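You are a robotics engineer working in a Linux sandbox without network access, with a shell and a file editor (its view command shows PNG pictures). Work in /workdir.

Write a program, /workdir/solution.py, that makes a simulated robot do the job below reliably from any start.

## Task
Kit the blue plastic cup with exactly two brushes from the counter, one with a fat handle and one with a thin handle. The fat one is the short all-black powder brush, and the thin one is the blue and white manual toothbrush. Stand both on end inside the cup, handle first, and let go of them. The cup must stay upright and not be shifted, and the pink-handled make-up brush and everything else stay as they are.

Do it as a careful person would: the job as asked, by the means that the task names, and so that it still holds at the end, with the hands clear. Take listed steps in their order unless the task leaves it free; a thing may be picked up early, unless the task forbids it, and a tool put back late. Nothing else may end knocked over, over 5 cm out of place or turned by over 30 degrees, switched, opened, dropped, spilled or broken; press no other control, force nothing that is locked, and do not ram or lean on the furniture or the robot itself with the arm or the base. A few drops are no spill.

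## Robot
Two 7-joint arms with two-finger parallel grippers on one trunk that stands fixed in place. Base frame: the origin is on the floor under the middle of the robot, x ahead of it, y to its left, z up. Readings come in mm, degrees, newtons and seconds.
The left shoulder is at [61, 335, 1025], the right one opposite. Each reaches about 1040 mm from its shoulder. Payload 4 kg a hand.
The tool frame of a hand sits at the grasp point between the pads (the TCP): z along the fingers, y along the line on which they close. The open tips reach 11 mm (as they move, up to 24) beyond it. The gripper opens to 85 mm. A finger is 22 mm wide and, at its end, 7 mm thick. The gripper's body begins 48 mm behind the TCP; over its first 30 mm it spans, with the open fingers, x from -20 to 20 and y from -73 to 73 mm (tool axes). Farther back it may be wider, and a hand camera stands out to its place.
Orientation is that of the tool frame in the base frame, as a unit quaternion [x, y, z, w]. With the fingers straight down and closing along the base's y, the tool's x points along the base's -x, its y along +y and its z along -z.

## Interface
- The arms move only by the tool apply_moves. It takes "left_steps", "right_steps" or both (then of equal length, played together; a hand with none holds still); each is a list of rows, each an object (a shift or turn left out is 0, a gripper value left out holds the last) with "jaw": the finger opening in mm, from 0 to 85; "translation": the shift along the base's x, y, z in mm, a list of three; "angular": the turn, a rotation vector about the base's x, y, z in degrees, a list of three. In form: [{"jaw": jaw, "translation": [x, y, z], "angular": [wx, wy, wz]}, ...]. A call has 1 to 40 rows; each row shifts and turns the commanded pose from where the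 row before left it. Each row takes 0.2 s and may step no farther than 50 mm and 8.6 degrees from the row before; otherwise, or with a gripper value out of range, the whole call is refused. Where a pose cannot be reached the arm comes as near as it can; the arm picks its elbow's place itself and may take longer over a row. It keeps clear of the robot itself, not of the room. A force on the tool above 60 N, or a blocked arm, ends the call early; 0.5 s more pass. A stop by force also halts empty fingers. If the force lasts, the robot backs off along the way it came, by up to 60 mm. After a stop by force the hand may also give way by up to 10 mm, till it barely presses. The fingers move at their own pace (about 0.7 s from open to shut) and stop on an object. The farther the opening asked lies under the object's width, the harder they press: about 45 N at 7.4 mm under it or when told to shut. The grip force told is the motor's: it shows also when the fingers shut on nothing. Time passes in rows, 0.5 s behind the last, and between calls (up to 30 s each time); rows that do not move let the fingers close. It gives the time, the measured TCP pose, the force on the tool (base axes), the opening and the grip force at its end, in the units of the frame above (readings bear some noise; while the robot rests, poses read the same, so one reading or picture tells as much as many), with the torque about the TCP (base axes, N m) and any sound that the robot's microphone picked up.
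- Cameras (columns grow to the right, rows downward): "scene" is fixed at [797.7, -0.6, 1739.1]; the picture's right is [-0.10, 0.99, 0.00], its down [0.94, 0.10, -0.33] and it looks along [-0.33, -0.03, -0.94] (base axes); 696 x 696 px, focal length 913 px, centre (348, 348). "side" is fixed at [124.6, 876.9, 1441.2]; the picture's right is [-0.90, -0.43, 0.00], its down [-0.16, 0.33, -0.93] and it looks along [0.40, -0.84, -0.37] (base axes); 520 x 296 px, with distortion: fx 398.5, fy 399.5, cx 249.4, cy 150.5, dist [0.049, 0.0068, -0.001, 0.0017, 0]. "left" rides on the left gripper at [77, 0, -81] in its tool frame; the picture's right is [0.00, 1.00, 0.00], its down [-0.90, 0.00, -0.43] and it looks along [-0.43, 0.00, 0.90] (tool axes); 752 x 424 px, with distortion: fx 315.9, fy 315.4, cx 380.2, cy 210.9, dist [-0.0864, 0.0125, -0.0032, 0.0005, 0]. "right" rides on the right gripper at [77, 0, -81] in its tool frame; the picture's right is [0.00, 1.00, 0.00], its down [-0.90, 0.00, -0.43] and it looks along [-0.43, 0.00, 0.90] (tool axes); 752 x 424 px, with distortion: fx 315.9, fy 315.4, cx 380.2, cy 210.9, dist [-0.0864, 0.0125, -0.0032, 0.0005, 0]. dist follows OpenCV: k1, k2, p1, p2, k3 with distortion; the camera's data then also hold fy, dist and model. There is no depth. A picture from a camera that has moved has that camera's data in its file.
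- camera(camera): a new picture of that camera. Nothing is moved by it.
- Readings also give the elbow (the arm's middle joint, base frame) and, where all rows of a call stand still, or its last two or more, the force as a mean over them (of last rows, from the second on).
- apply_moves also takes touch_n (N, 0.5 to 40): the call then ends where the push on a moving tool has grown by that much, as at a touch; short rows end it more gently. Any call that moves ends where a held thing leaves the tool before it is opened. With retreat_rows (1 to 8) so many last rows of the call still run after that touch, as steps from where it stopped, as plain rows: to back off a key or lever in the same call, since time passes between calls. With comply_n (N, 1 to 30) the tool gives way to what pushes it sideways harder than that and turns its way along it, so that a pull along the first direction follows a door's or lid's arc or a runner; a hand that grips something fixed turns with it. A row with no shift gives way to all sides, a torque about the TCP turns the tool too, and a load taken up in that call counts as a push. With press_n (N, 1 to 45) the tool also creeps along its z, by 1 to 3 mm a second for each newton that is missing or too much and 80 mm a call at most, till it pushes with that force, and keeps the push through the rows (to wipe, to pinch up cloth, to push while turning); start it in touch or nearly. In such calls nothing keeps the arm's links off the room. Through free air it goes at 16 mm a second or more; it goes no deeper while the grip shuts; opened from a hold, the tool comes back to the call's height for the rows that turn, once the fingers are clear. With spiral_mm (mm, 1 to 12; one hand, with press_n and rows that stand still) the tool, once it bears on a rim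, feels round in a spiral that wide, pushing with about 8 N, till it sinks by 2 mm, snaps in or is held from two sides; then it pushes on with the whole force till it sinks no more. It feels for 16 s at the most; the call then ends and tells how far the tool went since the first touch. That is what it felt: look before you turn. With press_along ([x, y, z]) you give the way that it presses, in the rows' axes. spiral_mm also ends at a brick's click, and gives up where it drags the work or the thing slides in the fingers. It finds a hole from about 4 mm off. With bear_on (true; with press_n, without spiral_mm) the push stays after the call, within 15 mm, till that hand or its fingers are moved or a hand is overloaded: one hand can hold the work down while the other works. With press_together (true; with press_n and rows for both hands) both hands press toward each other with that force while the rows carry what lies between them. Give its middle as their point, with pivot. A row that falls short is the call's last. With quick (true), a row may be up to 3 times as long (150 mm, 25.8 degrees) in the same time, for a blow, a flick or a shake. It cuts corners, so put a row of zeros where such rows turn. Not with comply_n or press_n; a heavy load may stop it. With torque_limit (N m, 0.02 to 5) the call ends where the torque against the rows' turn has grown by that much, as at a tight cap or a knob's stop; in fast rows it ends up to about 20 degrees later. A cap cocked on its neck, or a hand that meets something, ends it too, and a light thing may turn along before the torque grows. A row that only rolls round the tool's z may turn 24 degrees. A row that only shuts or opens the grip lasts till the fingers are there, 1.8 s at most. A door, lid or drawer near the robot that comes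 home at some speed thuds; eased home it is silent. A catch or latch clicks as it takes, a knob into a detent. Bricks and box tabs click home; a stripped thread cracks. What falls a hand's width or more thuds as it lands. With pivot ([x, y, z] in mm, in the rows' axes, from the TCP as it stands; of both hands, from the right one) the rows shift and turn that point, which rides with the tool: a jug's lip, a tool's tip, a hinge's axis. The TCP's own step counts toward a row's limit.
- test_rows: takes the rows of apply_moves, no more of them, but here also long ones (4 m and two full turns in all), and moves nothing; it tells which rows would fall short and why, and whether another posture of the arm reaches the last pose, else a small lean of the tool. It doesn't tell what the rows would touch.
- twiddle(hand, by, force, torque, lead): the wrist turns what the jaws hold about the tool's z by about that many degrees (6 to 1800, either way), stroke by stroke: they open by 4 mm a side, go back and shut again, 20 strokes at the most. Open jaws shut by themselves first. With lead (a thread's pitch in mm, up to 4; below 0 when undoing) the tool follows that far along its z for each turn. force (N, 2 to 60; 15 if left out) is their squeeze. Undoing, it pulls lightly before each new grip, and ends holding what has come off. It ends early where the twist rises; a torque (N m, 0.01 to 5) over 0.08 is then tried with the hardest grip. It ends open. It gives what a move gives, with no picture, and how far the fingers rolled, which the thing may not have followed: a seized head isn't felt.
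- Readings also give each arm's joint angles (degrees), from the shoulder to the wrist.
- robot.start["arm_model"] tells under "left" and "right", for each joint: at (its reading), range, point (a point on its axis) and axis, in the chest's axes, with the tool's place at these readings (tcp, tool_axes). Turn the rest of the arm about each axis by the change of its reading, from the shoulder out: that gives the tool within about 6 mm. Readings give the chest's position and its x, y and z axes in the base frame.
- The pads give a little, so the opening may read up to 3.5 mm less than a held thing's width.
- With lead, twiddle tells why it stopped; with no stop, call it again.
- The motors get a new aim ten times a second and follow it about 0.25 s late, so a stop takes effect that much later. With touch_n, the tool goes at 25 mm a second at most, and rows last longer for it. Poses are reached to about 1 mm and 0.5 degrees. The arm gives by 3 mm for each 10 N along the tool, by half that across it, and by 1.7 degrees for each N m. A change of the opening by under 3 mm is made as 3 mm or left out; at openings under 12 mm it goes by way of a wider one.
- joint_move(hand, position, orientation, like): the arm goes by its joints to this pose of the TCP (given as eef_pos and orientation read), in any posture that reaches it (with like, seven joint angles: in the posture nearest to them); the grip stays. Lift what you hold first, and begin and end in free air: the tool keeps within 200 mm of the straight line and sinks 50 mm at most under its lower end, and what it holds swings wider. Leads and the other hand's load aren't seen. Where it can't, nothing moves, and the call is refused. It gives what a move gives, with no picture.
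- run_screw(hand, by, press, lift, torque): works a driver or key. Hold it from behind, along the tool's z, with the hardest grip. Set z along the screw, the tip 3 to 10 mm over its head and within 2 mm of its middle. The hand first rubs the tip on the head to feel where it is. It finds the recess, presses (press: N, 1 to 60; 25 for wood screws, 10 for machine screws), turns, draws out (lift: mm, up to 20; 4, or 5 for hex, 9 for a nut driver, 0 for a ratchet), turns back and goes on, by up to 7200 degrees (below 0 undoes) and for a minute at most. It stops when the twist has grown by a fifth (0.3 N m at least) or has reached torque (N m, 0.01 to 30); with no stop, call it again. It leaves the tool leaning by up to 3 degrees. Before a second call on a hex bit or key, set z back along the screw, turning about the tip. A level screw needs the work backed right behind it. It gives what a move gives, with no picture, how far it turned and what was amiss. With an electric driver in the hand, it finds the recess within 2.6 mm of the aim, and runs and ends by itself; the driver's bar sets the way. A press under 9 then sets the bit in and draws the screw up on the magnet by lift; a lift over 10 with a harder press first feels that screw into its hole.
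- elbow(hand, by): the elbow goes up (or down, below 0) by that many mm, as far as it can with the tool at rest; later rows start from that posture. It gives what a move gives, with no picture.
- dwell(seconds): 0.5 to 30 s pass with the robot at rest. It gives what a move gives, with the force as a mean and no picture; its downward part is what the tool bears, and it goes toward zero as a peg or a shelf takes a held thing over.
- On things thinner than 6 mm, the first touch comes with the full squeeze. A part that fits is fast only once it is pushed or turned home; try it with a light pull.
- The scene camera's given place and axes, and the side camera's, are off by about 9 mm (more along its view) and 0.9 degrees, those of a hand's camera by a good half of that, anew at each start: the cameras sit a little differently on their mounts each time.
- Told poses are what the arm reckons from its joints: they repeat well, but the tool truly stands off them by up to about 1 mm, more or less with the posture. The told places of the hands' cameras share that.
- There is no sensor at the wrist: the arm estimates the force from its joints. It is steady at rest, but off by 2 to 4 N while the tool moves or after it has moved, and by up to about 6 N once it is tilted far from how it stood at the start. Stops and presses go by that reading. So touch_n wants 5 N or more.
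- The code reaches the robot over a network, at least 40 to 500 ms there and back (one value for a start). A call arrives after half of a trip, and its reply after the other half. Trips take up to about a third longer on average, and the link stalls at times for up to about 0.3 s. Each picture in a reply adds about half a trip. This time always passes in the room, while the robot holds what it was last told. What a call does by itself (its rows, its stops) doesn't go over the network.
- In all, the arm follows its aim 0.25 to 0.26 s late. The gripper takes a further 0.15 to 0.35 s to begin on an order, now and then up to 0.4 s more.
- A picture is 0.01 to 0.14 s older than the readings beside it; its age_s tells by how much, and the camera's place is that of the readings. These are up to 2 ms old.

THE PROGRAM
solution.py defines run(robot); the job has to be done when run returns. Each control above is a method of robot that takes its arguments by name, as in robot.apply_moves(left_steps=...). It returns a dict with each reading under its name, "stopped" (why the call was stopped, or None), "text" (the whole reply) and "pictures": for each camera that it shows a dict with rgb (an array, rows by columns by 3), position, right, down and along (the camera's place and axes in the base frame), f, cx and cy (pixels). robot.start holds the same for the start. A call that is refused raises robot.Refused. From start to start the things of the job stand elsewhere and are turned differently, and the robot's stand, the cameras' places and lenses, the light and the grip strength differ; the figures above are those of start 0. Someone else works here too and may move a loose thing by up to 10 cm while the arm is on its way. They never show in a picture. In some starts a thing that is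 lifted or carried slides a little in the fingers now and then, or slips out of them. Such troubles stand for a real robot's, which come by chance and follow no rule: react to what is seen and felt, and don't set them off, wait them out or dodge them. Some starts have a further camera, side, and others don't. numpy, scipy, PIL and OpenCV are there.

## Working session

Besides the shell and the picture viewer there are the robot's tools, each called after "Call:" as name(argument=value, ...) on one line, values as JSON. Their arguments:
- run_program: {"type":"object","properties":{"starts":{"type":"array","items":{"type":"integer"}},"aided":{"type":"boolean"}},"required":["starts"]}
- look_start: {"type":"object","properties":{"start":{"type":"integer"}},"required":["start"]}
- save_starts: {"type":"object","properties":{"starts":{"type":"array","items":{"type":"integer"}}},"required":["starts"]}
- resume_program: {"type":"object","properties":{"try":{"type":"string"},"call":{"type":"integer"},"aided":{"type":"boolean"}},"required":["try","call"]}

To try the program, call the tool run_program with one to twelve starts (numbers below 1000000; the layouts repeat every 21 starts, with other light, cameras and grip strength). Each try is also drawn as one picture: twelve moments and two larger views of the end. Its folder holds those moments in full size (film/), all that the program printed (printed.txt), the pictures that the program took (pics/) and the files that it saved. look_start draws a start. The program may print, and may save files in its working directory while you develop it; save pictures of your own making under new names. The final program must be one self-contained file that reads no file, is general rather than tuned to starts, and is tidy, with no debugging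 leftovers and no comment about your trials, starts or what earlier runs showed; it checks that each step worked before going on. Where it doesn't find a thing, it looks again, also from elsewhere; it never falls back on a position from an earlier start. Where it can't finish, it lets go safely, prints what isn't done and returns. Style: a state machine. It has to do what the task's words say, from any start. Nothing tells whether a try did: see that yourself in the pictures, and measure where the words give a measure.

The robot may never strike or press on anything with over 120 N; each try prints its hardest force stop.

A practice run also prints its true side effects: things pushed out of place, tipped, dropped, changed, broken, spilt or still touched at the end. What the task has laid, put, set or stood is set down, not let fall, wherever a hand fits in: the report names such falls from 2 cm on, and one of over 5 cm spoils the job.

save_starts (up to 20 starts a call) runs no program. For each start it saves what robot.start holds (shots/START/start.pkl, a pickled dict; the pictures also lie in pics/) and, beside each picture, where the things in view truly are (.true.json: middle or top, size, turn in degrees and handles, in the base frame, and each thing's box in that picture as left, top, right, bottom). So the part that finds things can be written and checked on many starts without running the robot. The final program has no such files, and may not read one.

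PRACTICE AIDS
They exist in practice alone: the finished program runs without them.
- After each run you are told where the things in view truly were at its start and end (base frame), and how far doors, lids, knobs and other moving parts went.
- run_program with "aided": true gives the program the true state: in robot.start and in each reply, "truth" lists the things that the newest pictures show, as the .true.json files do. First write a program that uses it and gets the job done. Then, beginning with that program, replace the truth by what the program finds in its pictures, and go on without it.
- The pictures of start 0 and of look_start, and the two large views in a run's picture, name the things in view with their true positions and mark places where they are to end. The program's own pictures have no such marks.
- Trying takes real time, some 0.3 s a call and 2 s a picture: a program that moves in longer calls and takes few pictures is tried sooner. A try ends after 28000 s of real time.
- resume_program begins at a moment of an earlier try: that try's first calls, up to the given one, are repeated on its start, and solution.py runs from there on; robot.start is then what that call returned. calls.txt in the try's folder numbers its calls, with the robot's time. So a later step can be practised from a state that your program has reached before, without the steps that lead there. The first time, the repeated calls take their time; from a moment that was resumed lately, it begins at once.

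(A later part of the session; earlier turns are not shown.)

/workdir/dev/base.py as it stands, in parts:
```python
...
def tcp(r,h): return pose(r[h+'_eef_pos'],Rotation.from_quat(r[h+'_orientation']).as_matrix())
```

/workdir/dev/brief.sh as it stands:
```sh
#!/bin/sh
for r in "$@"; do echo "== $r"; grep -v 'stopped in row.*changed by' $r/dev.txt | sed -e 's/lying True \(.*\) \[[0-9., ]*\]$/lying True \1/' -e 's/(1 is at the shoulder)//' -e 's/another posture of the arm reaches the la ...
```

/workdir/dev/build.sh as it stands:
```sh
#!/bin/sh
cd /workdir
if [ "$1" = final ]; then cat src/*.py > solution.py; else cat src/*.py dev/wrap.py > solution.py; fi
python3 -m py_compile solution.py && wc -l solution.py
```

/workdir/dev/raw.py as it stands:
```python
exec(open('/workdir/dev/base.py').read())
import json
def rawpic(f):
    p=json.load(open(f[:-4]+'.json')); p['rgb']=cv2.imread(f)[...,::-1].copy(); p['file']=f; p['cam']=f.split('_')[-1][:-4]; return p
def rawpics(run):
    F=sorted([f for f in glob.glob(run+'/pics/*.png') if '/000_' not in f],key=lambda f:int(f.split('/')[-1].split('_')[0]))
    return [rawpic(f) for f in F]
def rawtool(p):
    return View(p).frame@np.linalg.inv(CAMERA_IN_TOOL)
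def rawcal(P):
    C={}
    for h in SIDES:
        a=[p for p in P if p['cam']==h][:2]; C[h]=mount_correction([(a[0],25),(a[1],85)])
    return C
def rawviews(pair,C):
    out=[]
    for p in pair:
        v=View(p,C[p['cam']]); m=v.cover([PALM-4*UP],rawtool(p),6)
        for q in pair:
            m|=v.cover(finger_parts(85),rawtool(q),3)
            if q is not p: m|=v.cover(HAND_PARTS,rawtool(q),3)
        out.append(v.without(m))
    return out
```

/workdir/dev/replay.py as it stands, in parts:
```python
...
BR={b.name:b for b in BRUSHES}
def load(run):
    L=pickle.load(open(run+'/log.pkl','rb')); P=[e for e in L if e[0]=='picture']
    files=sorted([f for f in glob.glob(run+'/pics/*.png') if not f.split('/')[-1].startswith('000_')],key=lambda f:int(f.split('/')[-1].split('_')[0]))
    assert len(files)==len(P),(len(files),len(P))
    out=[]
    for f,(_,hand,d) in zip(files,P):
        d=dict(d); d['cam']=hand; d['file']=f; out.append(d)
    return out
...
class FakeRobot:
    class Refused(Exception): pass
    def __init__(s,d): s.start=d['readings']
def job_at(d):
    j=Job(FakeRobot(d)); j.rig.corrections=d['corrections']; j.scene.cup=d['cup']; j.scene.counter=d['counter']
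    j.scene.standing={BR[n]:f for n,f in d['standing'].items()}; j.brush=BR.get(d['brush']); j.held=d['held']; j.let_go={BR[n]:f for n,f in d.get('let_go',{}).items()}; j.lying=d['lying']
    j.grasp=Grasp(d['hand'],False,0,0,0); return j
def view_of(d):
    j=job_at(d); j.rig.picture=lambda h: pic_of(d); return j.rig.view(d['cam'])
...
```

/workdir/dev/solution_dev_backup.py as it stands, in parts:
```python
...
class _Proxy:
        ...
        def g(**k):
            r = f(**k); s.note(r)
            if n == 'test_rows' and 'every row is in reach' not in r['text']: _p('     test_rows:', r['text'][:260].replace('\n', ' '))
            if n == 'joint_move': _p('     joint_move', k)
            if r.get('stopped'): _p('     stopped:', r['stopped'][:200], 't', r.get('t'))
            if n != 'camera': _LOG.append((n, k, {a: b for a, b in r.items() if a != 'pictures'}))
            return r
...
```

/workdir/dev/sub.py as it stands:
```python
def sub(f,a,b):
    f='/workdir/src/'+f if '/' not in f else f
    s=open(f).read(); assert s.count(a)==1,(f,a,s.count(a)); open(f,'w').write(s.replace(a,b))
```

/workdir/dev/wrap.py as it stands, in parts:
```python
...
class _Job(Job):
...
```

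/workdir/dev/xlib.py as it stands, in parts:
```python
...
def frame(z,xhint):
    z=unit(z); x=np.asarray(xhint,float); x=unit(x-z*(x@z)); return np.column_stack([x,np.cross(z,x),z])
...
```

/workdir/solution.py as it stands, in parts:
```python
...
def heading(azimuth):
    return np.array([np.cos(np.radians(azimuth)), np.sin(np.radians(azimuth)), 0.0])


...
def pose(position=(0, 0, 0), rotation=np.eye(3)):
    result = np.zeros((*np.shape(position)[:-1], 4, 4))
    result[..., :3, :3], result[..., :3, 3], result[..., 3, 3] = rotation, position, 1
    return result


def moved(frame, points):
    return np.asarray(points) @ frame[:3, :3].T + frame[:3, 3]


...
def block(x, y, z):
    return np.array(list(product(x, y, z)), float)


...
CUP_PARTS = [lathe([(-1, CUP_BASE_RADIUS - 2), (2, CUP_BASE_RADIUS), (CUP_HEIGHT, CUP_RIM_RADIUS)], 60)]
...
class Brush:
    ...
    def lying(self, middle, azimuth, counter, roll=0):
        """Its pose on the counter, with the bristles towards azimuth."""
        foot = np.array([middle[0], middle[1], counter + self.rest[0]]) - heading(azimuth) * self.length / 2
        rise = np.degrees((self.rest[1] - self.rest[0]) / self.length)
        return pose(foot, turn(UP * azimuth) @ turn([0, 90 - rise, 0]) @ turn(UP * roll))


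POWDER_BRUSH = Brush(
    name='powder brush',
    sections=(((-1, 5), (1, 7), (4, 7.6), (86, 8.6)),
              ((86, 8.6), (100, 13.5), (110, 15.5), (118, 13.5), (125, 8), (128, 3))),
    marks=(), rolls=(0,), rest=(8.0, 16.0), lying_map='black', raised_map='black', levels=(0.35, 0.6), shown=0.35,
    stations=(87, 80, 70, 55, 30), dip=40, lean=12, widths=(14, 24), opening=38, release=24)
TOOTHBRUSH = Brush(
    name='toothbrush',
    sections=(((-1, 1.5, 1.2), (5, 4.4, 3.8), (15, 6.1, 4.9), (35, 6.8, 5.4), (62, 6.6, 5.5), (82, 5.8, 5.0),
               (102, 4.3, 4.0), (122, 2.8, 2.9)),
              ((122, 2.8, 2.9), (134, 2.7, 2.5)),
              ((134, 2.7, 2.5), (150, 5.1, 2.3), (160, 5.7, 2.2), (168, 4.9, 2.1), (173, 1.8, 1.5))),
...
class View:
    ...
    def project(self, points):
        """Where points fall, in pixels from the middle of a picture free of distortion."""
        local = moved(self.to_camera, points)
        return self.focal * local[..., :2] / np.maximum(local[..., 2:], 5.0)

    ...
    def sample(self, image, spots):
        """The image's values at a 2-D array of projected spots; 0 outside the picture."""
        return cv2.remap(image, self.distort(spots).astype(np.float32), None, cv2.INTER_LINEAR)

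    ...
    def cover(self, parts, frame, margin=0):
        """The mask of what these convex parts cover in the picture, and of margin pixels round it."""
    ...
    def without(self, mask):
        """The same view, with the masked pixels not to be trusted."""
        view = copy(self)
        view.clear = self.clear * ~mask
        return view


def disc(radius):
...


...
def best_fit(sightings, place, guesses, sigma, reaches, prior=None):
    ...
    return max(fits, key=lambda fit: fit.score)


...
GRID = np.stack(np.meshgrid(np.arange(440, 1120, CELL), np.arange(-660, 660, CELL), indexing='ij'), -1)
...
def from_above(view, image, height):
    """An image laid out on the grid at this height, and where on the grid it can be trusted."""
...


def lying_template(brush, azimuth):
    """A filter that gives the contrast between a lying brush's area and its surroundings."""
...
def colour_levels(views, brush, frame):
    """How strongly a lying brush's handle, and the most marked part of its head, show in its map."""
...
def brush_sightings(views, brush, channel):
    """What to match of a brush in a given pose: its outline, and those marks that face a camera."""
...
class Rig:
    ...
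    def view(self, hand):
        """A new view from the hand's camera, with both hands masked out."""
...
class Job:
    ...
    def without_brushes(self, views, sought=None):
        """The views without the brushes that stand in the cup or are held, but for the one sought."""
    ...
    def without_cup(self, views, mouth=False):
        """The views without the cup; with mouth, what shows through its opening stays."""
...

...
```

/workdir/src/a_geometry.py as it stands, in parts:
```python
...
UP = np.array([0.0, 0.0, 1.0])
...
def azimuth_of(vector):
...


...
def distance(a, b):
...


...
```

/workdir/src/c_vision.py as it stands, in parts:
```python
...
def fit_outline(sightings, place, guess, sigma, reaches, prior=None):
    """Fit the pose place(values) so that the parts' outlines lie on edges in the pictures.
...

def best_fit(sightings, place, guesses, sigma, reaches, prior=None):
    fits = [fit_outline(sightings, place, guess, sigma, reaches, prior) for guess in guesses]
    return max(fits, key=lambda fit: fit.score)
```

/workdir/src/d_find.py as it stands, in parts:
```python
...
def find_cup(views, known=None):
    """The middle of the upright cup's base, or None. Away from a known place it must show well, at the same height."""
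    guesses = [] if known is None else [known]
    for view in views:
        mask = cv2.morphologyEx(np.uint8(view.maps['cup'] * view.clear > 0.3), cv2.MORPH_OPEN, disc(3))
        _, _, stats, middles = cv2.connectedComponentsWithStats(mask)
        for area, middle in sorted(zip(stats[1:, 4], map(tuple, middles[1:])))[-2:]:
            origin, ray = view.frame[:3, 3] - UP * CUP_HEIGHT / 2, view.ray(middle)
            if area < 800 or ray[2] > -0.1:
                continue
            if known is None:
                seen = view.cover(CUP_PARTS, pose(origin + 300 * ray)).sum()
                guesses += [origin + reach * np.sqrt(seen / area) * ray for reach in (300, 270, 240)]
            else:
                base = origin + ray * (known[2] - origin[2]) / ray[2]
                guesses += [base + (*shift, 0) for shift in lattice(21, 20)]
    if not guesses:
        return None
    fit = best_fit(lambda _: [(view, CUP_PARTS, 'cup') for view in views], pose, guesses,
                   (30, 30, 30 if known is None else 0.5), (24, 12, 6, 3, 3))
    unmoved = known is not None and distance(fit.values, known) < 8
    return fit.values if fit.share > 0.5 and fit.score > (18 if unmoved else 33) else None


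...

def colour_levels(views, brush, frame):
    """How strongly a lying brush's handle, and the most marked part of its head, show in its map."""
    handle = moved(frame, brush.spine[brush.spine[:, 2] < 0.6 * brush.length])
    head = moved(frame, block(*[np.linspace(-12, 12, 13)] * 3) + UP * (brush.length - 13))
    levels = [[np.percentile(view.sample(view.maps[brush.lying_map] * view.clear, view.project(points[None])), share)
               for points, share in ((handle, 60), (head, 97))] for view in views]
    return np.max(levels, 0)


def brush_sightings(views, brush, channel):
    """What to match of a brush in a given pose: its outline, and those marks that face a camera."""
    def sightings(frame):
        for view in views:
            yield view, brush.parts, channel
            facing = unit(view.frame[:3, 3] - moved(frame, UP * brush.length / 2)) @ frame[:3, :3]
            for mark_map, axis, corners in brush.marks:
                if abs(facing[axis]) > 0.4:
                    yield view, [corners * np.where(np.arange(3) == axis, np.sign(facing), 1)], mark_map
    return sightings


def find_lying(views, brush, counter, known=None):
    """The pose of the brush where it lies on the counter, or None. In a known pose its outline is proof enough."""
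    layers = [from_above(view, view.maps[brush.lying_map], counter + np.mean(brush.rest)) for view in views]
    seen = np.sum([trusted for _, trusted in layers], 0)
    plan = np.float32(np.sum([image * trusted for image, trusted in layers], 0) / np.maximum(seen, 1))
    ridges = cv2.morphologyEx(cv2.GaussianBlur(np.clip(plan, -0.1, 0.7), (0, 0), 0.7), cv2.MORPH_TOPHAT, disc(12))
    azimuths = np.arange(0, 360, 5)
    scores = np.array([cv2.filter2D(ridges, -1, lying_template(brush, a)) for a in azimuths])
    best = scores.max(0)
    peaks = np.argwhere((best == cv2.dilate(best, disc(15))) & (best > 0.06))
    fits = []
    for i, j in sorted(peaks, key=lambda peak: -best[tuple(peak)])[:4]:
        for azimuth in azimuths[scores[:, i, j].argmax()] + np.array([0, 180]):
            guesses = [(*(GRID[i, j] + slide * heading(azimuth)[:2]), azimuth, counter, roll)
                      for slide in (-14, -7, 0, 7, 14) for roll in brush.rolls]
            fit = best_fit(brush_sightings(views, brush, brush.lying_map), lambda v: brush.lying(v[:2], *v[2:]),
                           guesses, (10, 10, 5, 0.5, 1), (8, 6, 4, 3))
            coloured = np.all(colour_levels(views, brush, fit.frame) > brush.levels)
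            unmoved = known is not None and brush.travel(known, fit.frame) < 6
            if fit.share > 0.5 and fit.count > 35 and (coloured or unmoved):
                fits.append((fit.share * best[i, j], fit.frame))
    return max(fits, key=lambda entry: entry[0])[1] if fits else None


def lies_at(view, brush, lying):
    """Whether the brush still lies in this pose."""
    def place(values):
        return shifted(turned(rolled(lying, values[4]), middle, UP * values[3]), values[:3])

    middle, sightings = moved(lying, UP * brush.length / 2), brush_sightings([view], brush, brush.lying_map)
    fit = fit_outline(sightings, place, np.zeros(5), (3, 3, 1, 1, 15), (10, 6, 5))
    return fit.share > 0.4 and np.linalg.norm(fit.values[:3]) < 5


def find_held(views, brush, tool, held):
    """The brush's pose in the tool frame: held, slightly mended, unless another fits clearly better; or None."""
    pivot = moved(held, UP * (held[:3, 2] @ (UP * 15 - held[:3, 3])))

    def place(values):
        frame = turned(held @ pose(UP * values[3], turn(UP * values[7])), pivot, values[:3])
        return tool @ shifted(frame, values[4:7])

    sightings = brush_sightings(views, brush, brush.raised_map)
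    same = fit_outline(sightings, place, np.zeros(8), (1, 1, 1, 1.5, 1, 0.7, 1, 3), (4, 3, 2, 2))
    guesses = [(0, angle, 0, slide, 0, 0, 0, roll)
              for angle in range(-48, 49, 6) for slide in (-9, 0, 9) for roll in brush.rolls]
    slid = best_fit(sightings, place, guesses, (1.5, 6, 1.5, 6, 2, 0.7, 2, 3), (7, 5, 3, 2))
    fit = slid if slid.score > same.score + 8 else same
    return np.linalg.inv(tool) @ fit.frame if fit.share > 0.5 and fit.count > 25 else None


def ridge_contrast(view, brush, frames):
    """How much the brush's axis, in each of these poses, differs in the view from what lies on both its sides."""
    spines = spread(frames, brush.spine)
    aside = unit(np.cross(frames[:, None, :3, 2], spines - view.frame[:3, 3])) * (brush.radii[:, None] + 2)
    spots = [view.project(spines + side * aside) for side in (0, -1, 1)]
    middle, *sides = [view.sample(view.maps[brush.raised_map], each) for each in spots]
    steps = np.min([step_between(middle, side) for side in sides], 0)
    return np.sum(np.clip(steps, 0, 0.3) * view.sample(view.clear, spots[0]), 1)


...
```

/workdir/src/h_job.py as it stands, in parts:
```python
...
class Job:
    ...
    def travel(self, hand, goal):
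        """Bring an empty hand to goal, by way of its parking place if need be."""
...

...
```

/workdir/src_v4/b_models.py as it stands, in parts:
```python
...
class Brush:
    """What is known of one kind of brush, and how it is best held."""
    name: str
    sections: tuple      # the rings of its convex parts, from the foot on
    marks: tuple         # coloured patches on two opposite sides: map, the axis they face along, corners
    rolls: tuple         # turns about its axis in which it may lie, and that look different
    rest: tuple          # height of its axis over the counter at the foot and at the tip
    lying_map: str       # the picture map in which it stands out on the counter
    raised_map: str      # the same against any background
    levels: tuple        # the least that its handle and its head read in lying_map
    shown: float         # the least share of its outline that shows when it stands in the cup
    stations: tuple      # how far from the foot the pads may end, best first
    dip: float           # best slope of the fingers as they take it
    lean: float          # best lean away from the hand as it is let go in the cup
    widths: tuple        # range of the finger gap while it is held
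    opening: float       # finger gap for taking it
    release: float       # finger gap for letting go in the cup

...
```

```bash
cd /workdir && cp -r src src_v5 && cp solution.py dev/final_v1.py && cat > dev/t36.py <<'EOF'
exec(open('/workdir/dev/replay.py').read()); exec(open('/workdir/dev/raw.py').read().split('\n',1)[1])
cv2.setNumThreads(1)
def hints(views,brush,counter):
    layers = [from_above(view, view.maps[brush.lying_map], counter + np.mean(brush.rest)) for view in views]
    seen = np.sum([trusted for _, trusted in layers], 0)
    plan = np.float32(np.sum([image * trusted for image, trusted in layers], 0) / np.maximum(seen, 1))
    ridges = cv2.morphologyEx(cv2.GaussianBlur(np.clip(plan, -0.1, 0.7), (0, 0), 0.7), cv2.MORPH_TOPHAT, disc(12))
    azimuths = np.arange(0, 360, 5)
    scores = np.array([cv2.filter2D(ridges, -1, lying_template(brush, a)) for a in azimuths])
    best = scores.max(0)
    peaks = np.argwhere((best == cv2.dilate(best, disc(15))) & (best > 0.06))
    return [(best[i,j],GRID[i,j],azimuths[scores[:, i, j].argmax()]) for i,j in sorted(peaks, key=lambda peak: -best[tuple(peak)])[:4]]
def levels(views,brush,frame):
    handle = moved(frame, brush.spine[brush.spine[:, 2] < 0.6 * brush.length])
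    across=np.linspace(-12,12,13); whole=moved(frame,block(across,across,np.arange(0,brush.length,2)))
    return np.max([[np.percentile(v.sample(v.maps[brush.lying_map]*v.clear,v.project(p[None])),s) for p,s in ((handle,60),(whole,99.6))] for v in views],0)
def cands(views,b,counter):
    out=[]
    for st,mid,az in hints(views,b,counter):
        for a in (az,az+180):
            G=[(*(mid+s*heading(a)[:2]),a,counter,r) for s in (-14,-7,0,7,14) for r in b.rolls]
            e={'st':st,'key':tuple(mid)}
            for name,sg in (('fix',1),('free',15)):
                if b is POWDER_BRUSH and name=='free': e[name]=e['fix']; continue
                fits=[best_fit(brush_sightings([v],b,b.lying_map),lambda x:b.lying(x[:2],*x[2:]),G,(10,10,5,.5,sg),(8,6,4,3)) for v in views]
                f=max(fits,key=lambda f:f.score)
                e[name]=dict(fits=[(g.share,g.count,g.values) for g in fits],frame=f.frame,old=colour_levels(views,b,f.frame),new=levels(views,b,f.frame))
            out.append(e)
    return out
if __name__=='__main__':
  R=[]
  for run in sys.argv[2:]:
    if run.endswith('313'):
        P=rawpics(run); C=rawcal(P)
        for i,p in enumerate(P):
            n=p['file'].split('/')[-1][:3]
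            if n in ('081','088','095','125','132','138','145'):
                V=[v.without(v.cover(CUP_PARTS,pose((852,-211,860)),2)) for v in rawviews(P[i:i+2],C)]
                t=TOOTHBRUSH.lying((749,91),90,860) if int(n)<100 else TOOTHBRUSH.lying((771,110),85,860)
                for VV in (V,V[:1],V[1:]): R.append((p['file'],'toothbrush',t,cands(VV,TOOTHBRUSH,860.)))
        continue
    D=load(run); i=0; c=0
    while i<len(D):
        d=D[i]; k=2 if d['state']=='SURVEY' and len(d['corrections'])==2 else 1 if d['state']=='APPROACH' else 0
        if not k: i+=1; continue
        n=D[min(i+k,len(D)-1)]; j=job_at(d); j.scene.cup=n['cup']; b=j.brush; c+=1
        if c>14: break
        V=j.without_cup(j.without_brushes([view_of(x) for x in D[i:i+k]]))
        R.append((d['file'],b.name,n['lying'],cands(V,b,n['counter'])))
        if k==2 and b is TOOTHBRUSH and c<6: R.append((d['file'],'powder brush',None,cands(V,POWDER_BRUSH,n['counter'])))
        i+=k
  pickle.dump(R,open(sys.argv[1],'wb'))
EOF
export OMP_NUM_THREADS=1 OPENBLAS_NUM_THREADS=1; (python3 dev/t36.py /tmp/cA.pkl runs/025_start313 runs/021_* runs/022_start212 runs/022_start223 > /tmp/a.txt 2>&1 & python3 dev/t36.py /tmp/cB.pkl runs/023_* runs/022_start22[0124] runs/022_start233 runs/022_start254 > /tmp/b.txt 2>&1; wait); cat /tmp/a.txt /tmp/b.txt; ls -la /tmp/c?.pkl
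```

```text
-rw-r--r-- 1 agent agent 595606 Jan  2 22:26 /tmp/cA.pkl
-rw-r--r-- 1 agent agent 578861 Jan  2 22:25 /tmp/cB.pkl
```

```bash
cd /workdir && cat > dev/t37.py <<'EOF'
exec(open('/workdir/dev/replay.py').read())
import collections
R=pickle.load(open('/tmp/cA.pkl','rb'))+pickle.load(open('/tmp/cB.pkl','rb'))
def pooled(e):
    c=sum(n for s,n,v in e['fits']); vis=sum(n/s for s,n,v in e['fits'] if n); return c/max(vis,1),c,sum(s*n for s,n,v in e['fits'])
for name in ('fix','free'):
  for bn,b in BR.items():
    T=[];REV=[];O=[]; ratio=[]
    for f,n,t,C in R:
        if n!=bn: continue
        tr=rv=None
        for e in C:
            x=e[name]; s,c,sc=pooled(x); row=(round(s,2),c,x['new'].round(2).tolist(),x['old'].round(2).tolist(),len(x['fits']),f[5:])
            if t is not None and b.travel(t,x['frame'])<12:
                if tr is None or sc>tr[0]: tr=(sc,row)
            elif t is not None and distance(moved(t,UP*b.length/2),moved(x['frame'],UP*b.length/2))<25 and t[:3,2]@x['frame'][:3,2]<-0.9:
                if rv is None or sc>rv[0]: rv=(sc,row)
            elif c>35: O.append(row)
        if tr: T.append(tr[1])
        if tr and rv: ratio.append((round(rv[0]/tr[0],2),tr[1][:2],rv[1][:2],f[5:])); REV.append(rv[1])
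    print('=====',name,bn,len(T),'median',np.median([r[0] for r in T]))
    print('true low share'); [print('   ',r) for r in sorted(T)[:6]]
    print('true low marked'); [print('   ',r) for r in sorted(T,key=lambda r:r[2][1])[:4]]
    print('reversed/true'); [print('   ',r) for r in sorted(ratio)[-7:]]
    print('other'); [print('   ',r) for r in sorted(O)[-9:]]
EOF
python3 dev/t37.py | sed -e 's/\([0-9]\.[0-9][0-9]\)[0-9]*/\1/g'
```

```text
===== fix powder brush 96 median 0.94
true low share
    (0.85, 110, [0.54, 0.88], [0.54, 0.87], 1, '021_start208/pics/030_right.png')
    (0.86, 115, [0.5, 0.87], [0.5, 0.87], 2, '021_start211/pics/015_left.png')
    (0.87, 109, [0.47, 0.87], [0.47, 0.86], 2, '023_start227/pics/016_left.png')
    (0.87, 117, [0.50, 0.87], [0.50, 0.87], 2, '021_start217/pics/017_left.png')
    (0.88, 122, [0.55, 0.88], [0.55, 0.87], 1, '021_start209/pics/029_left.png')
    (0.89, 101, [0.56, 0.89], [0.56, 0.88], 1, '023_start229/pics/030_right.png')
true low marked
    (0.97, 72, [0.50, 0.74], [0.50, 0.73], 1, '021_start211/pics/025_left.png')
    (1.0, 65, [0.52, 0.75], [0.52, 0.75], 1, '021_start214/pics/024_right.png')
    (0.97, 67, [0.51, 0.75], [0.51, 0.75], 1, '022_start221/pics/024_right.png')
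    (1.0, 79, [0.51, 0.75], [0.51, 0.75], 1, '022_start223/pics/032_right.png')
reversed/true
    (0.33, (0.99, 73), (0.57, 42), '022_start220/pics/026_right.png')
    (0.33, (1.0, 73), (0.58, 42), '023_start225/pics/024_right.png')
    (0.33, (1.0, 74), (0.58, 42), '021_start210/pics/024_right.png')
    (0.34, (0.97, 72), (0.56, 42), '023_start226/pics/025_right.png')
    (0.34, (1.0, 74), (0.58, 43), '023_start230/pics/026_left.png')
    (0.34, (1.0, 74), (0.58, 43), '023_start235/pics/025_right.png')
    (0.35, (0.99, 72), (0.58, 43), '023_start232/pics/026_left.png')
other
    (0.56, 40, [0.52, 0.73], [0.52, 0.30], 1, '021_start214/pics/024_right.png')
    (0.56, 40, [0.52, 0.76], [0.52, 0.23], 1, '023_start234/pics/024_right.png')
    (0.58, 36, [0.0, 0.87], [0.0, 0.85], 1, '021_start211/pics/029_left.png')
    (0.59, 41, [0.38, 0.46], [0.38, 0.40], 2, '021_start210/pics/083_left.png')
    (0.6, 38, [0.0, 0.88], [0.0, 0.87], 1, '022_start233/pics/030_left.png')
    (0.61, 42, [0.37, 0.44], [0.37, 0.40], 2, '021_start210/pics/015_left.png')
    (0.67, 37, [0.0, 0.89], [0.0, 0.87], 1, '023_start230/pics/030_left.png')
    (0.67, 39, [0.0, 0.89], [0.0, 0.87], 1, '023_start232/pics/030_left.png')
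    (0.69, 38, [0.0, 0.92], [0.0, 0.89], 1, '023_start231/pics/028_right.png')
===== fix toothbrush 160 median 0.82
true low share
    (0.57, 114, [1.60, 1.89], [1.60, 1.48], 1, '021_start212/pics/142_left.png')
    (0.58, 114, [1.65, 1.89], [1.65, 1.44], 1, '021_start212/pics/130_left.png')
    (0.6, 117, [1.65, 1.91], [1.65, 1.38], 1, '021_start212/pics/117_left.png')
    (0.66, 126, [2.08, 2.49], [2.08, 1.74], 1, '023_start226/pics/121_left.png')
    (0.72, 80, [1.87, 2.00], [1.87, 0.95], 1, '022_start223/pics/182_left.png')
    (0.73, 138, [0.31, 1.98], [0.31, 1.96], 1, '021_start217/pics/088_left.png')
true low marked
    (0.76, 56, [0.31, 0.74], [0.31, 0.73], 1, '025_start313/pics/088_left.png')
    (0.83, 114, [0.20, 0.79], [0.20, 0.05], 1, '022_start212/pics/122_left.png')
    (0.89, 89, [0.31, 0.81], [0.31, 0.76], 1, '021_start218/pics/083_left.png')
    (0.86, 85, [0.34, 0.82], [0.34, 0.81], 1, '021_start213/pics/088_left.png')
reversed/true
    (0.62, (0.75, 164), (0.61, 125), '023_start226/pics/109_left.png')
    (0.63, (0.72, 80), (0.56, 65), '022_start223/pics/182_left.png')
    (0.63, (0.75, 82), (0.59, 65), '021_start212/pics/139_left.png')
    (0.64, (0.74, 81), (0.59, 65), '021_start212/pics/126_left.png')
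    (0.64, (0.75, 178), (0.61, 141), '022_start223/pics/174_left.png')
    (0.65, (0.75, 163), (0.61, 132), '023_start226/pics/137_left.png')
    (0.67, (0.8, 61), (0.69, 48), '025_start313/pics/132_left.png')
other
    (0.52, 50, [1.10, 2.20], [1.10, -0.02], 1, '025_start313/pics/125_left.png')
    (0.52, 79, [0.70, 2.27], [0.70, 0.01], 2, '025_start313/pics/132_left.png')
    (0.54, 46, [0.93, 2.21], [0.93, 0.00], 1, '025_start313/pics/145_left.png')
    (0.56, 44, [0.70, 2.27], [0.70, 0.01], 1, '025_start313/pics/132_left.png')
    (0.56, 64, [0.21, 0.51], [0.21, 0.15], 1, '023_start232/pics/088_left.png')
    (0.57, 56, [0.23, 0.44], [0.23, 0.30], 1, '025_start313/pics/081_left.png')
    (0.7, 71, [0.23, 0.47], [0.23, 0.0], 1, '023_start232/pics/088_left.png')
    (0.75, 44, [0.62, 2.02], [0.62, 0.0], 1, '025_start313/pics/138_left.png')
    (0.76, 74, [0.30, 0.88], [0.30, 0.87], 1, '025_start313/pics/081_left.png')
===== free powder brush 96 median 0.94
true low share
    (0.85, 110, [0.54, 0.88], [0.54, 0.87], 1, '021_start208/pics/030_right.png')
    (0.86, 115, [0.5, 0.87], [0.5, 0.87], 2, '021_start211/pics/015_left.png')
    (0.87, 109, [0.47, 0.87], [0.47, 0.86], 2, '023_start227/pics/016_left.png')
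    (0.87, 117, [0.50, 0.87], [0.50, 0.87], 2, '021_start217/pics/017_left.png')
    (0.88, 122, [0.55, 0.88], [0.55, 0.87], 1, '021_start209/pics/029_left.png')
    (0.89, 101, [0.56, 0.89], [0.56, 0.88], 1, '023_start229/pics/030_right.png')
true low marked
    (0.97, 72, [0.50, 0.74], [0.50, 0.73], 1, '021_start211/pics/025_left.png')
    (1.0, 65, [0.52, 0.75], [0.52, 0.75], 1, '021_start214/pics/024_right.png')
    (0.97, 67, [0.51, 0.75], [0.51, 0.75], 1, '022_start221/pics/024_right.png')
    (1.0, 79, [0.51, 0.75], [0.51, 0.75], 1, '022_start223/pics/032_right.png')
reversed/true
    (0.33, (0.99, 73), (0.57, 42), '022_start220/pics/026_right.png')
    (0.33, (1.0, 73), (0.58, 42), '023_start225/pics/024_right.png')
    (0.33, (1.0, 74), (0.58, 42), '021_start210/pics/024_right.png')
    (0.34, (0.97, 72), (0.56, 42), '023_start226/pics/025_right.png')
    (0.34, (1.0, 74), (0.58, 43), '023_start230/pics/026_left.png')
    (0.34, (1.0, 74), (0.58, 43), '023_start235/pics/025_right.png')
    (0.35, (0.99, 72), (0.58, 43), '023_start232/pics/026_left.png')
other
    (0.56, 40, [0.52, 0.73], [0.52, 0.30], 1, '021_start214/pics/024_right.png')
    (0.56, 40, [0.52, 0.76], [0.52, 0.23], 1, '023_start234/pics/024_right.png')
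    (0.58, 36, [0.0, 0.87], [0.0, 0.85], 1, '021_start211/pics/029_left.png')
    (0.59, 41, [0.38, 0.46], [0.38, 0.40], 2, '021_start210/pics/083_left.png')
    (0.6, 38, [0.0, 0.88], [0.0, 0.87], 1, '022_start233/pics/030_left.png')
    (0.61, 42, [0.37, 0.44], [0.37, 0.40], 2, '021_start210/pics/015_left.png')
    (0.67, 37, [0.0, 0.89], [0.0, 0.87], 1, '023_start230/pics/030_left.png')
    (0.67, 39, [0.0, 0.89], [0.0, 0.87], 1, '023_start232/pics/030_left.png')
    (0.69, 38, [0.0, 0.92], [0.0, 0.89], 1, '023_start231/pics/028_right.png')
===== free toothbrush 161 median 0.82
true low share
    (0.69, 150, [0.31, 1.92], [0.31, 1.89], 1, '021_start210/pics/096_left.png')
    (0.72, 137, [0.31, 1.98], [0.31, 1.96], 1, '021_start217/pics/088_left.png')
    (0.73, 158, [0.30, 1.77], [0.30, 1.72], 1, '021_start215/pics/098_left.png')
    (0.74, 133, [0.28, 2.03], [0.28, 2.01], 1, '023_start227/pics/089_left.png')
    (0.74, 139, [0.34, 2.03], [0.34, 2.01], 1, '023_start234/pics/092_left.png')
    (0.74, 144, [0.20, 1.72], [0.20, 1.71], 1, '022_start212/pics/092_left.png')
true low marked
    (0.78, 58, [0.31, 0.74], [0.31, 0.73], 1, '025_start313/pics/088_left.png')
    (0.83, 114, [0.20, 0.79], [0.20, 0.05], 1, '022_start212/pics/122_left.png')
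    (0.9, 90, [0.31, 0.81], [0.31, 0.77], 1, '021_start218/pics/083_left.png')
    (0.86, 86, [0.34, 0.81], [0.34, 0.81], 1, '023_start235/pics/082_left.png')
reversed/true
    (0.6, (0.8, 154), (0.61, 119), '025_start313/pics/145_left.png')
    (0.61, (0.82, 78), (0.6, 65), '025_start313/pics/145_left.png')
    (0.65, (0.83, 72), (0.61, 63), '025_start313/pics/132_left.png')
    (0.66, (0.81, 63), (0.7, 48), '025_start313/pics/132_left.png')
    (0.66, (0.82, 135), (0.64, 114), '025_start313/pics/132_left.png')
    (0.67, (0.81, 79), (0.7, 61), '025_start313/pics/145_left.png')
    (0.71, (0.77, 79), (0.61, 70), '025_start313/pics/125_left.png')
other
    (0.52, 47, [0.0, 0.50], [0.0, 0.41], 1, '023_start232/pics/088_left.png')
    (0.52, 50, [0.30, 0.43], [0.30, -0.00], 1, '025_start313/pics/081_left.png')
    (0.53, 46, [0.94, 2.21], [0.94, 0.00], 1, '025_start313/pics/145_left.png')
    (0.53, 52, [1.11, 2.20], [1.11, -0.02], 1, '025_start313/pics/125_left.png')
    (0.54, 43, [0.70, 2.27], [0.70, 0.01], 1, '025_start313/pics/132_left.png')
    (0.58, 57, [0.23, 0.43], [0.23, 0.28], 1, '025_start313/pics/081_left.png')
    (0.58, 66, [0.21, 0.50], [0.21, 0.15], 1, '023_start232/pics/088_left.png')
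    (0.73, 43, [0.66, 2.02], [0.66, 0.0], 1, '025_start313/pics/138_left.png')
    (0.75, 75, [0.23, 0.51], [0.23, 0.0], 1, '023_start232/pics/088_left.png')
```

```bash
cd /workdir && python3 - <<'EOF'
exec(open('/workdir/dev/sub.py').read())
s=open('src/d_find.py').read()
a=s.index('def colour_levels'); b=s.index('def brush_sightings')
s=s[:a]+'''def lying_hints(views, brush, counter):
    """The middles and azimuths of the few streaks on the counter that are most like the brush."""
    layers = [from_above(view, view.maps[brush.lying_map], counter + np.mean(brush.rest)) for view in views]
    seen = np.sum([trusted for _, trusted in layers], 0)
    plan = np.float32(np.sum([image * trusted for image, trusted in layers], 0) / np.maximum(seen, 1))
    ridges = cv2.morphologyEx(cv2.GaussianBlur(np.clip(plan, -0.1, 0.7), (0, 0), 0.7), cv2.MORPH_TOPHAT, disc(12))
    azimuths = np.arange(0, 360, 5)
    scores = np.array([cv2.filter2D(ridges, -1, lying_template(brush, a)) for a in azimuths])
    best = scores.max(0)
    peaks = np.argwhere((best == cv2.dilate(best, disc(15))) & (best > 0.06))
    peaks = sorted(peaks, key=lambda peak: -best[tuple(peak)])[:4]
    return [(GRID[i, j], azimuths[scores[:, i, j].argmax()]) for i, j in peaks]


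def colour_levels(views, brush, frame):
    """How strongly a lying brush's handle, and its most marked spot, show in its map."""
    handle = moved(frame, brush.spine[brush.spine[:, 2] < 0.6 * brush.length])
    whole = moved(frame, block(range(-12, 13, 2), range(-12, 13, 2), np.arange(0, brush.length, 2)))
    levels = [[np.percentile(view.sample(view.maps[brush.lying_map] * view.clear, view.project(points[None])), share)
               for points, share in ((handle, 60), (whole, 99.6))] for view in views]
    return np.max(levels, 0)


'''+s[b:]
a=s.index('def find_lying'); b=s.index('def lies_at')
s=s[:a]+'''def fit_lying(views, brush, counter, middle, azimuth):
    """Fit a lying brush to each view by itself, as the cameras disagree a little, and pool the evidence."""
    guesses = [(*(middle + slide * heading(azimuth)[:2]), azimuth, counter, roll)
               for slide in (-14, -7, 0, 7, 14) for roll in brush.rolls]
    fits = [best_fit(brush_sightings([view], brush, brush.lying_map), lambda v: brush.lying(v[:2], *v[2:]),
                     guesses, (10, 10, 5, 0.5, 15), (8, 6, 4, 3)) for view in views]
    count, score = sum(fit.count for fit in fits), sum(fit.score for fit in fits)
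    return best_of(fits)._replace(share=score / max(count, 1), count=count, score=score)


def find_lying(views, brush, counter, known=None):
    """The pose of the brush where it lies on the counter, or None. In a known pose its outline is proof enough."""
    fits = []
    for middle, azimuth in lying_hints(views, brush, counter):
        fit = best_of(fit_lying(views, brush, counter, middle, azimuth + flip) for flip in (0, 180))
        coloured = np.all(colour_levels(views, brush, fit.frame) > brush.levels)
        unmoved = known is not None and brush.travel(known, fit.frame) < 6
        if fit.share > 0.58 and fit.count > 35 and (coloured or unmoved):
            fits.append(fit)
    return best_of(fits).frame if fits else None


'''+s[b:]
open('src/d_find.py','w').write(s)
sub('c_vision.py','''def best_fit(sightings, place, guesses, sigma, reaches, prior=None):
    fits = [fit_outline(sightings, place, guess, sigma, reaches, prior) for guess in guesses]
    return max(fits, key=lambda fit: fit.score)
''','''def best_of(fits):
    return max(fits, key=lambda fit: fit.score)


def best_fit(sightings, place, guesses, sigma, reaches, prior=None):
    return best_of(fit_outline(sightings, place, guess, sigma, reaches, prior) for guess in guesses)
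''')
sub('b_models.py','the least that its handle and its head read in lying_map','the least that its handle and its most marked spot read in lying_map')
EOF
cat > dev/t38.py <<'EOF'
exec(open('/workdir/dev/replay.py').read())
R=pickle.load(open('/tmp/cA.pkl','rb'))+pickle.load(open('/tmp/cB.pkl','rb'))
import collections; K=collections.Counter(); lo=[]
for f,n,t,C in R:
    b=BR[n]; acc=[]
    for k in range(0,len(C),2):
        E=[]
        for e in C[k:k+2]:
            x=e['free']; c=sum(m for s,m,v in x['fits']); sc=sum(s*m for s,m,v in x['fits']); E.append((sc,sc/max(c,1),c,x))
        sc,s,c,x=max(E,key=lambda e:e[0])
        if s>0.58 and c>35 and np.all(x['new']>b.levels): acc.append((sc,s,c,x))
    r=max(acc,key=lambda e:e[0]) if acc else None
    if r is None: kind='none' if t is not None else 'absent ok'
    elif t is None: kind='FALSE'
    else: kind='ok' if b.travel(t,r[3]['frame'])<12 else 'WRONG'
    K[n,kind]+=1
    if kind=='ok': lo.append(round(r[1],2))
    if kind in('none','FALSE','WRONG'): print(kind,n,f,len(C and C[0]['free']['fits']),r and (round(r[1],2),r[2],moved(r[3]['frame'],UP*b.length/2),round(azimuth_of(r[3]['frame'][:3,2]))),t is not None and moved(t,UP*b.length/2))
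print(K,sorted(lo)[:10])
EOF
python3 dev/t38.py; awk 'length>120{print FILENAME": "FNR": "length}' src/*.py
```

```text
none toothbrush runs/025_start313/pics/095_left.png 1 None [749.   91.  866.5]
none toothbrush runs/021_start215/pics/149_left.png 2 None [824.09  76.99 865.79]
none toothbrush runs/021_start215/pics/155_left.png 2 None [824.09  76.99 865.79]
none toothbrush runs/023_start232/pics/088_left.png 1 None [701.04 141.71 867.03]
none toothbrush runs/022_start221/pics/126_left.png 2 None [700.93  42.12 866.45]
none toothbrush runs/022_start221/pics/133_left.png 2 None [700.93  42.12 866.45]
Counter({('toothbrush', 'ok'): 160, ('powder brush', 'ok'): 96, ('powder brush', 'absent ok'): 32, ('toothbrush', 'none'): 6}) [0.69, 0.72, 0.73, 0.74, 0.74, 0.74, 0.74, 0.74, 0.75, 0.75]
```

```bash
cd /workdir && grep -n '' runs/025_start313/calls.txt | sed -n '92,112p'; cat > dev/t39.py <<'EOF'
exec(open('/workdir/dev/replay.py').read())
cv2.setNumThreads(1)
src=open('src/d_find.py').read(); a=src.index('def find_held'); b=src.index('def ridge_contrast')
code=src[a:b].replace("return np.linalg.inv(tool) @ fit.frame if fit.share > 0.5 and fit.count > 25 else None","return fit")
exec(code.replace('def find_held','def A')); exec(code.replace('def find_held','def B').replace('(1.5, 6, 1.5, 6, 2, 0.7, 2, 3)','(1.5, 6, 1.5, 6, 2, 0.7, 2, 12)'))
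for run in sys.argv[1:]:
    D=load(run); I=[i for i,d in enumerate(D) if d['state']=='AIM' and d['brush']=='toothbrush'][:2]
    if not I: continue
    d=D[I[0]]; j=job_at(d); V=j.without_cup([view_of(D[i]) for i in I],mouth=True); T=tcp(d['readings'],d['hand'])
    fa,fb=(f(V,TOOTHBRUSH,T,d['held']) for f in (A,B)); t=D[I[1]+1]['truth'] if 0 else D[I[1]]['truth']
    print(run[5:],f'{fa.share:.2f} {fb.share:.2f} roll {fa.values[7]:.0f} {fb.values[7]:.0f} foot diff',fb.frame[:3,3]-fa.frame[:3,3])
EOF
export OMP_NUM_THREADS=1 OPENBLAS_NUM_THREADS=1; (python3 dev/t39.py runs/021_* runs/022_start212 runs/022_start223 > /tmp/a.txt 2>&1 & python3 dev/t39.py runs/023_* > /tmp/b.txt 2>&1; wait); cat /tmp/a.txt /tmp/b.txt
```

```text
92:92 178.6 s apply_moves
93:93 180.4 s apply_moves
94:94 182.3 s test_rows
95:95 183.7 s apply_moves
96:96 184.7 s apply_moves
97:97 184.8 s test_rows
98:98 188.2 s apply_moves
99:99 189.8 s apply_moves
100:100 189.9 s test_rows
101:101 193.1 s apply_moves
102:102 193.2 s camera
103:103 193.4 s camera
104:104 196.7 s test_rows
105:105 198.8 s apply_moves
106:106 198.9 s test_rows
107:107 201.0 s apply_moves
108:108 201.2 s camera
109:109 201.3 s camera
110:110 203.5 s test_rows
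111:111 206.1 s apply_moves
112:112 206.2 s test_rows
021_start208 0.75 0.77 roll -0 -1 foot diff [-0.05  0.09  0.08]
021_start209 0.79 0.78 roll 0 3 foot diff [-0.15  0.11  0.04]
021_start210 0.76 0.74 roll 0 3 foot diff [-0.19  0.04 -0.01]
021_start211 0.73 0.71 roll -0 0 foot diff [ 0.35 -0.01 -0.06]
021_start213 0.81 0.81 roll -0 -0 foot diff [0. 0. 0.]
021_start214 0.74 0.76 roll -0 -4 foot diff [ 0.27 -0.26  0.05]
021_start215 0.79 0.76 roll -0 -0 foot diff [ 0.2  -0.31 -0.25]
021_start216 0.74 0.74 roll 0 0 foot diff [0. 0. 0.]
021_start217 0.78 0.78 roll 180 -1 foot diff [ 0.15  0.12 -2.81]
021_start218 0.75 0.75 roll 0 0 foot diff [0. 0. 0.]
021_start219 0.78 0.78 roll -0 1 foot diff [-0.08  0.01 -0.01]
022_start212 0.62 0.77 roll -4 -18 foot diff [-0.92 -1.03  1.96]
022_start223 0.72 0.74 roll 181 10 foot diff [0.33 0.32 0.15]
023_start225 0.74 0.74 roll -0 -0 foot diff [0. 0. 0.]
023_start226 0.68 0.75 roll 1 11 foot diff [0.09 0.74 0.33]
023_start227 0.77 0.77 roll -0 -0 foot diff [0. 0. 0.]
023_start228 0.80 0.83 roll -0 1 foot diff [-0.46 -0.02  0.38]
023_start229 0.78 0.77 roll 0 1 foot diff [-0.01  0.03 -0.01]
023_start230 0.72 0.72 roll -0 -0 foot diff [0. 0. 0.]
023_start231 0.79 0.78 roll -0 2 foot diff [-0.13  0.23 -0.07]
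023_start232 0.76 0.79 roll 0 4 foot diff [-0.63  0.26  0.12]
023_start234 0.80 0.80 roll -0 -0 foot diff [0. 0. 0.]
023_start235 0.79 0.79 roll 1 1 foot diff [0. 0. 0.]
023_start236 0.73 0.72 roll -0 176 foot diff [-0.86  0.2   3.04]
023_start237 0.82 0.83 roll -0 0 foot diff [-0.   -0.    0.03]
```

```bash
cd /workdir && python3 - <<'EOF'
exec(open('/workdir/dev/sub.py').read())
sub('d_find.py','(1.5, 6, 1.5, 6, 2, 0.7, 2, 3)','(1.5, 6, 1.5, 6, 2, 0.7, 2, 10)')
EOF
sh dev/build.sh; cat >> solution.py <<'EOF'
_init = _Job.__init__
def _init2(s, r):
    _init(s, r)
    if r.start['t'] > 50: s.let_go[POWDER_BRUSH] = pose((850, -211, 864))
_Job.__init__ = _init2
EOF
python3 -m py_compile solution.py
```

```text
1563 solution.py
```

Call:
resume_program(try="runs/025_start313", call=96, aided=true)

```text
start 313: the program ran to its end; ended at 349 s after 79 calls; force stops 0; side effects: none; picture: runs/026_start313/film.png
truly, at the start (base frame, mm): toothbrush middle [747.0, 93.0, 866.0], turned -11.0 degrees; beaker top [852.0, -211.0, 864.0], turned 2.0 degrees; powder brush middle [714.0, -120.0, 872.0], turned -91.0 degrees
truly, at the end (base frame, mm): toothbrush middle [833.0, -204.0, 942.0], turned 173.0 degrees; beaker top [852.0, -210.0, 864.0], turned 1.0 degrees; powder brush middle [863.0, -205.0, 927.0], turned 111.0 degrees; yellow sponge middle [950.0, -479.0, 873.0]; rinsing jug middle [1047.0, -629.0, 925.0], turned -145.0 degrees; lid middle [1050.0, -470.0, 908.0], turned -90.0 degrees; plastic cup middle [852.0, -210.0, 910.0], turned 1.0 degrees; clay mask jar middle [1050.0, -470.0, 885.0], turned -90.0 degrees
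truly, parts that move: top vanity drawer slides from 0 (shut) to 575 (open) mm: 0 at the start, 0 to 0 on the way, 0 at the end; second vanity drawer slides from 0 (shut) to 575 (open) mm: 0 at the start, 0 to 0 on the way, 0 at the end; dryer switch slides from 0 (shut) to 16 (open) mm: -0 at the start, -0 to -0 on the way, -0 at the end; third vanity drawer slides from 0 (shut) to 575 (open) mm: 0 at the start, 0 to 0 on the way, 0 at the end; toothbrush button slides from 0 (shut) to 2 (open) mm: -0 at the start, -0 to -0 on the way, -0 at the end
The powder brush stands in the cup.
The toothbrush stands in the cup.
```

```bash
cd /workdir && sh dev/brief.sh runs/026_start313
```

```text
== runs/026_start313
SURVEY None t=184.7 pic#0
 lying False [0.31, 0.5, 0.28, 0.25, 0.0, 0.41, 0.0, 0.28, 0.0, 0.33, 0.0, 0.26, 0.33, 0.27, 0.32, 0.25]
 standing powder brush True [-1.6 -2.3 18. 9.3 0.4 2.4] 0.80 n51 s41 / [-0.3 -1.5 18.1 9.3 0.1 2.9] 0.77 n50 s38 err [0.9 3.6 1.4] tilt 13.4 true 16
SURVEY powder brush t=198.7 pic#6
 lying True [772.6 109.7 867.3] 84.8 err [-1.4 1.7 2.3] tilt 90.0 true 93
PLAN toothbrush t=205.7 pic#8
 ('left', False, 128, 56, 10) room 91.5
APPROACH toothbrush t=219.8 pic#8
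 cup None [ 852. -208.9 860.8] share 1.00 n 11 
 lying True [773. 110.2 867.3] 85.1 err [-1. 2.2 2.3] tilt 90.0 true 93
 cup None [ 852. -208.9 860.8] share 0.11 n 19 
 lying True [772.7 112.1 867.2] 86.0 err [-1.3 4.1 2.2] tilt 90.0 true 93
TAKE toothbrush t=230.4 pic#10
 touch_down 860.0476464146179 [-0.6 0.5 5.3] counter 860.8
 lies_at True [ 0.2 0.1 0.4 -0. 1.1] 0.63 n165 s104
 gap 6.0 tcp [774.6 154.4 942.5] F [1.7, 0.0, -1.4] off 
CARRY toothbrush t=242.3 pic#11
 way 3.1 az -53 [-16.6 -3. 2. 1.8 0.3 7.8] q [29.5, 55.6, 16.1, 31.3, -54.9, 44.1, -131.7]
AIM toothbrush t=255.6 pic#11
 held 2.2 [ 0.4 -0.4 -0.6 -0.2 0.3 -0. -0.3 -0.2] 0.55 n167 s92 / [ 0.7 -0.9 -0.8 -1.6 0.6 0.2 -0.5 173.8] 0.58 n174 s101 err [-0.3 3.7 1.1] tilt 7.0 true 170
 standing powder brush True [-0.7 -0.2 19.2 9.1 1.8 3.5] 0.59 n29 s17 / [20.6 7.9 22. 10.7 0.2 -3.1] 0.67 n33 s22 err [1.3 4. 2.7] tilt 13.1 true 16
 way 3.2 az -53 [-14.6 -7.1 2.9 3.2 -5.8 10.8] q [34.4, 51.1, 15.8, 41.1, -53.4, 35.8, -124.7]
AIM toothbrush t=264.1 pic#13
 held 1.2 [ 0.1 0.1 -0. 0. -0. 0.3 0. -0.2] 0.49 n148 s72 / [ 0.2 -0.3 0.1 0.5 0.7 -0. -1. -10.8] 0.54 n169 s92 err [-1.2 3.6 3.3] tilt 9.6 true 167
 standing powder brush True [ 0.2 0.7 19.6 9. 1.2 1.4] 0.62 n23 s14 / [20.9 6.9 20.8 9.8 0.1 0.8] 0.62 n24 s15 err [1.8 4.6 2. ] tilt 12.6 true 16
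 way 3.2 az -53 [-14.6 -7.1 2.9 3.2 -5.8 10.8] q [34.5, 51.6, 16.4, 40.2, -52.9, 36.3, -125.3]
LOWER toothbrush t=272.0 pic#15
 held 12.8 [ 0.2 0.2 -0.3 -0.2 0.5 0.3 -0.5 0.2] 0.51 n106 s54 / [ 0.2 -6.7 -0.3 -1.3 1.3 0.4 -1.1 -1. ] 0.63 n130 s82 err [1.6 0.8 2.1] tilt 9.8 true 172
 gap 6.0 tcp [ 797.3 -195.7 1138.3] F [2.6, 1.4, -0.3] off [-21.4 4.6 140.1]
AIM toothbrush t=284.6 pic#17
 held 10.3 [-0.3 -0.2 0.3 -1.1 0.6 -0.4 0. 0.3] 0.58 n176 s101 / [-0.2 3.3 0. -1. 1.9 -0.2 -2.3 4.5] 0.75 n233 s174 err [-1.7 5.5 -0.2] tilt 11.9 true 168
 standing powder brush True [ 1.2 1.1 21. 9.4 1.3 4.8] 0.56 n23 s13 / [21.4 6.3 18.1 9.4 0. -2. ] 0.51 n18 s9 err [3. 4.9 2.1] tilt 12.8 true 16
 way 2.7 az -53 [ 4.3 -14.8 2.7 -6.3 1.2 10.8] q [25.4, 49.1, 1.6, 50.4, -64.4, 29.9, -108.4]
AIM toothbrush t=294.0 pic#19
 held 0.6 [-0.1 -0.2 -0. 0.5 -0.2 0.3 -0.2 0.7] 0.80 n244 s195 / [ 0. 0.3 -0. 0.9 -0.1 0.3 0. -0.5] 0.77 n262 s202 err [-1.3 4.9 -0.6] tilt 17.4 true 163
 standing powder brush True [ 2.1 1.2 18.7 9.3 1. 2.6] 0.68 n30 s20 / [13.7 1.5 21.4 10.6 1. -7.4] 0.69 n33 s23 err [1.7 5. 2.2] tilt 11.0 true 16
 way 2.5 az -53 [ 4.3 -14.8 2.7 -6.3 1.2 10.8] q [25.4, 49.1, 1.6, 50.4, -64.4, 29.9, -108.5]
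LOWER toothbrush t=302.1 pic#21
 held 0.4 [-0.1 -0.2 0.1 -0.4 0.2 -0.4 -0. 0. ] 0.80 n160 s128 / [-0.2 -0.3 0.1 -0.7 0.2 -0.4 -0.2 1.1] 0.79 n158 s125 err [-1.2 5.9 -0.1] tilt 10.8 true 170
 gap 6.0 tcp [ 826. -199.1 998. ] F [2.3, 1.1, 1.2] off [-0.1 -1.4 -0.6]
RELEASE toothbrush t=314.2 pic#23
VERIFY toothbrush t=319.0 pic#23
 standing powder brush True [ 2. 2.5 18. 10.6 1. 0.2] 0.65 n67 s44 / [ 6.4 19.9 -6.8 6.8 -0.1 0.8] 0.18 n17 s3 err [1.1 4. 1.6] tilt 10.7 true 15
 standing toothbrush True [ -3.4 -11. -24.5 17.6 -0.8 -16.2] 0.56 n97 s54 / [ 6.2 -21.4 -23. 16. -0.1 169.1] 0.74 n96 s71 err [-2.6 8.1 3.1] tilt 20.1 true 152
SURVEY toothbrush t=330.1 pic#26
FINISH toothbrush t=330.1 pic#26
 joint_move {'hand': 'right', 'position': [710.0, -540.0, 1135.0], 'like': [0, 20, 0, 90, 0, 30, 0], 'orientation': [0.9120363233440633, -0.09585888029959692, 0.39656467980387017, 0.04168062740416365]}
real 241 cpu 66
```

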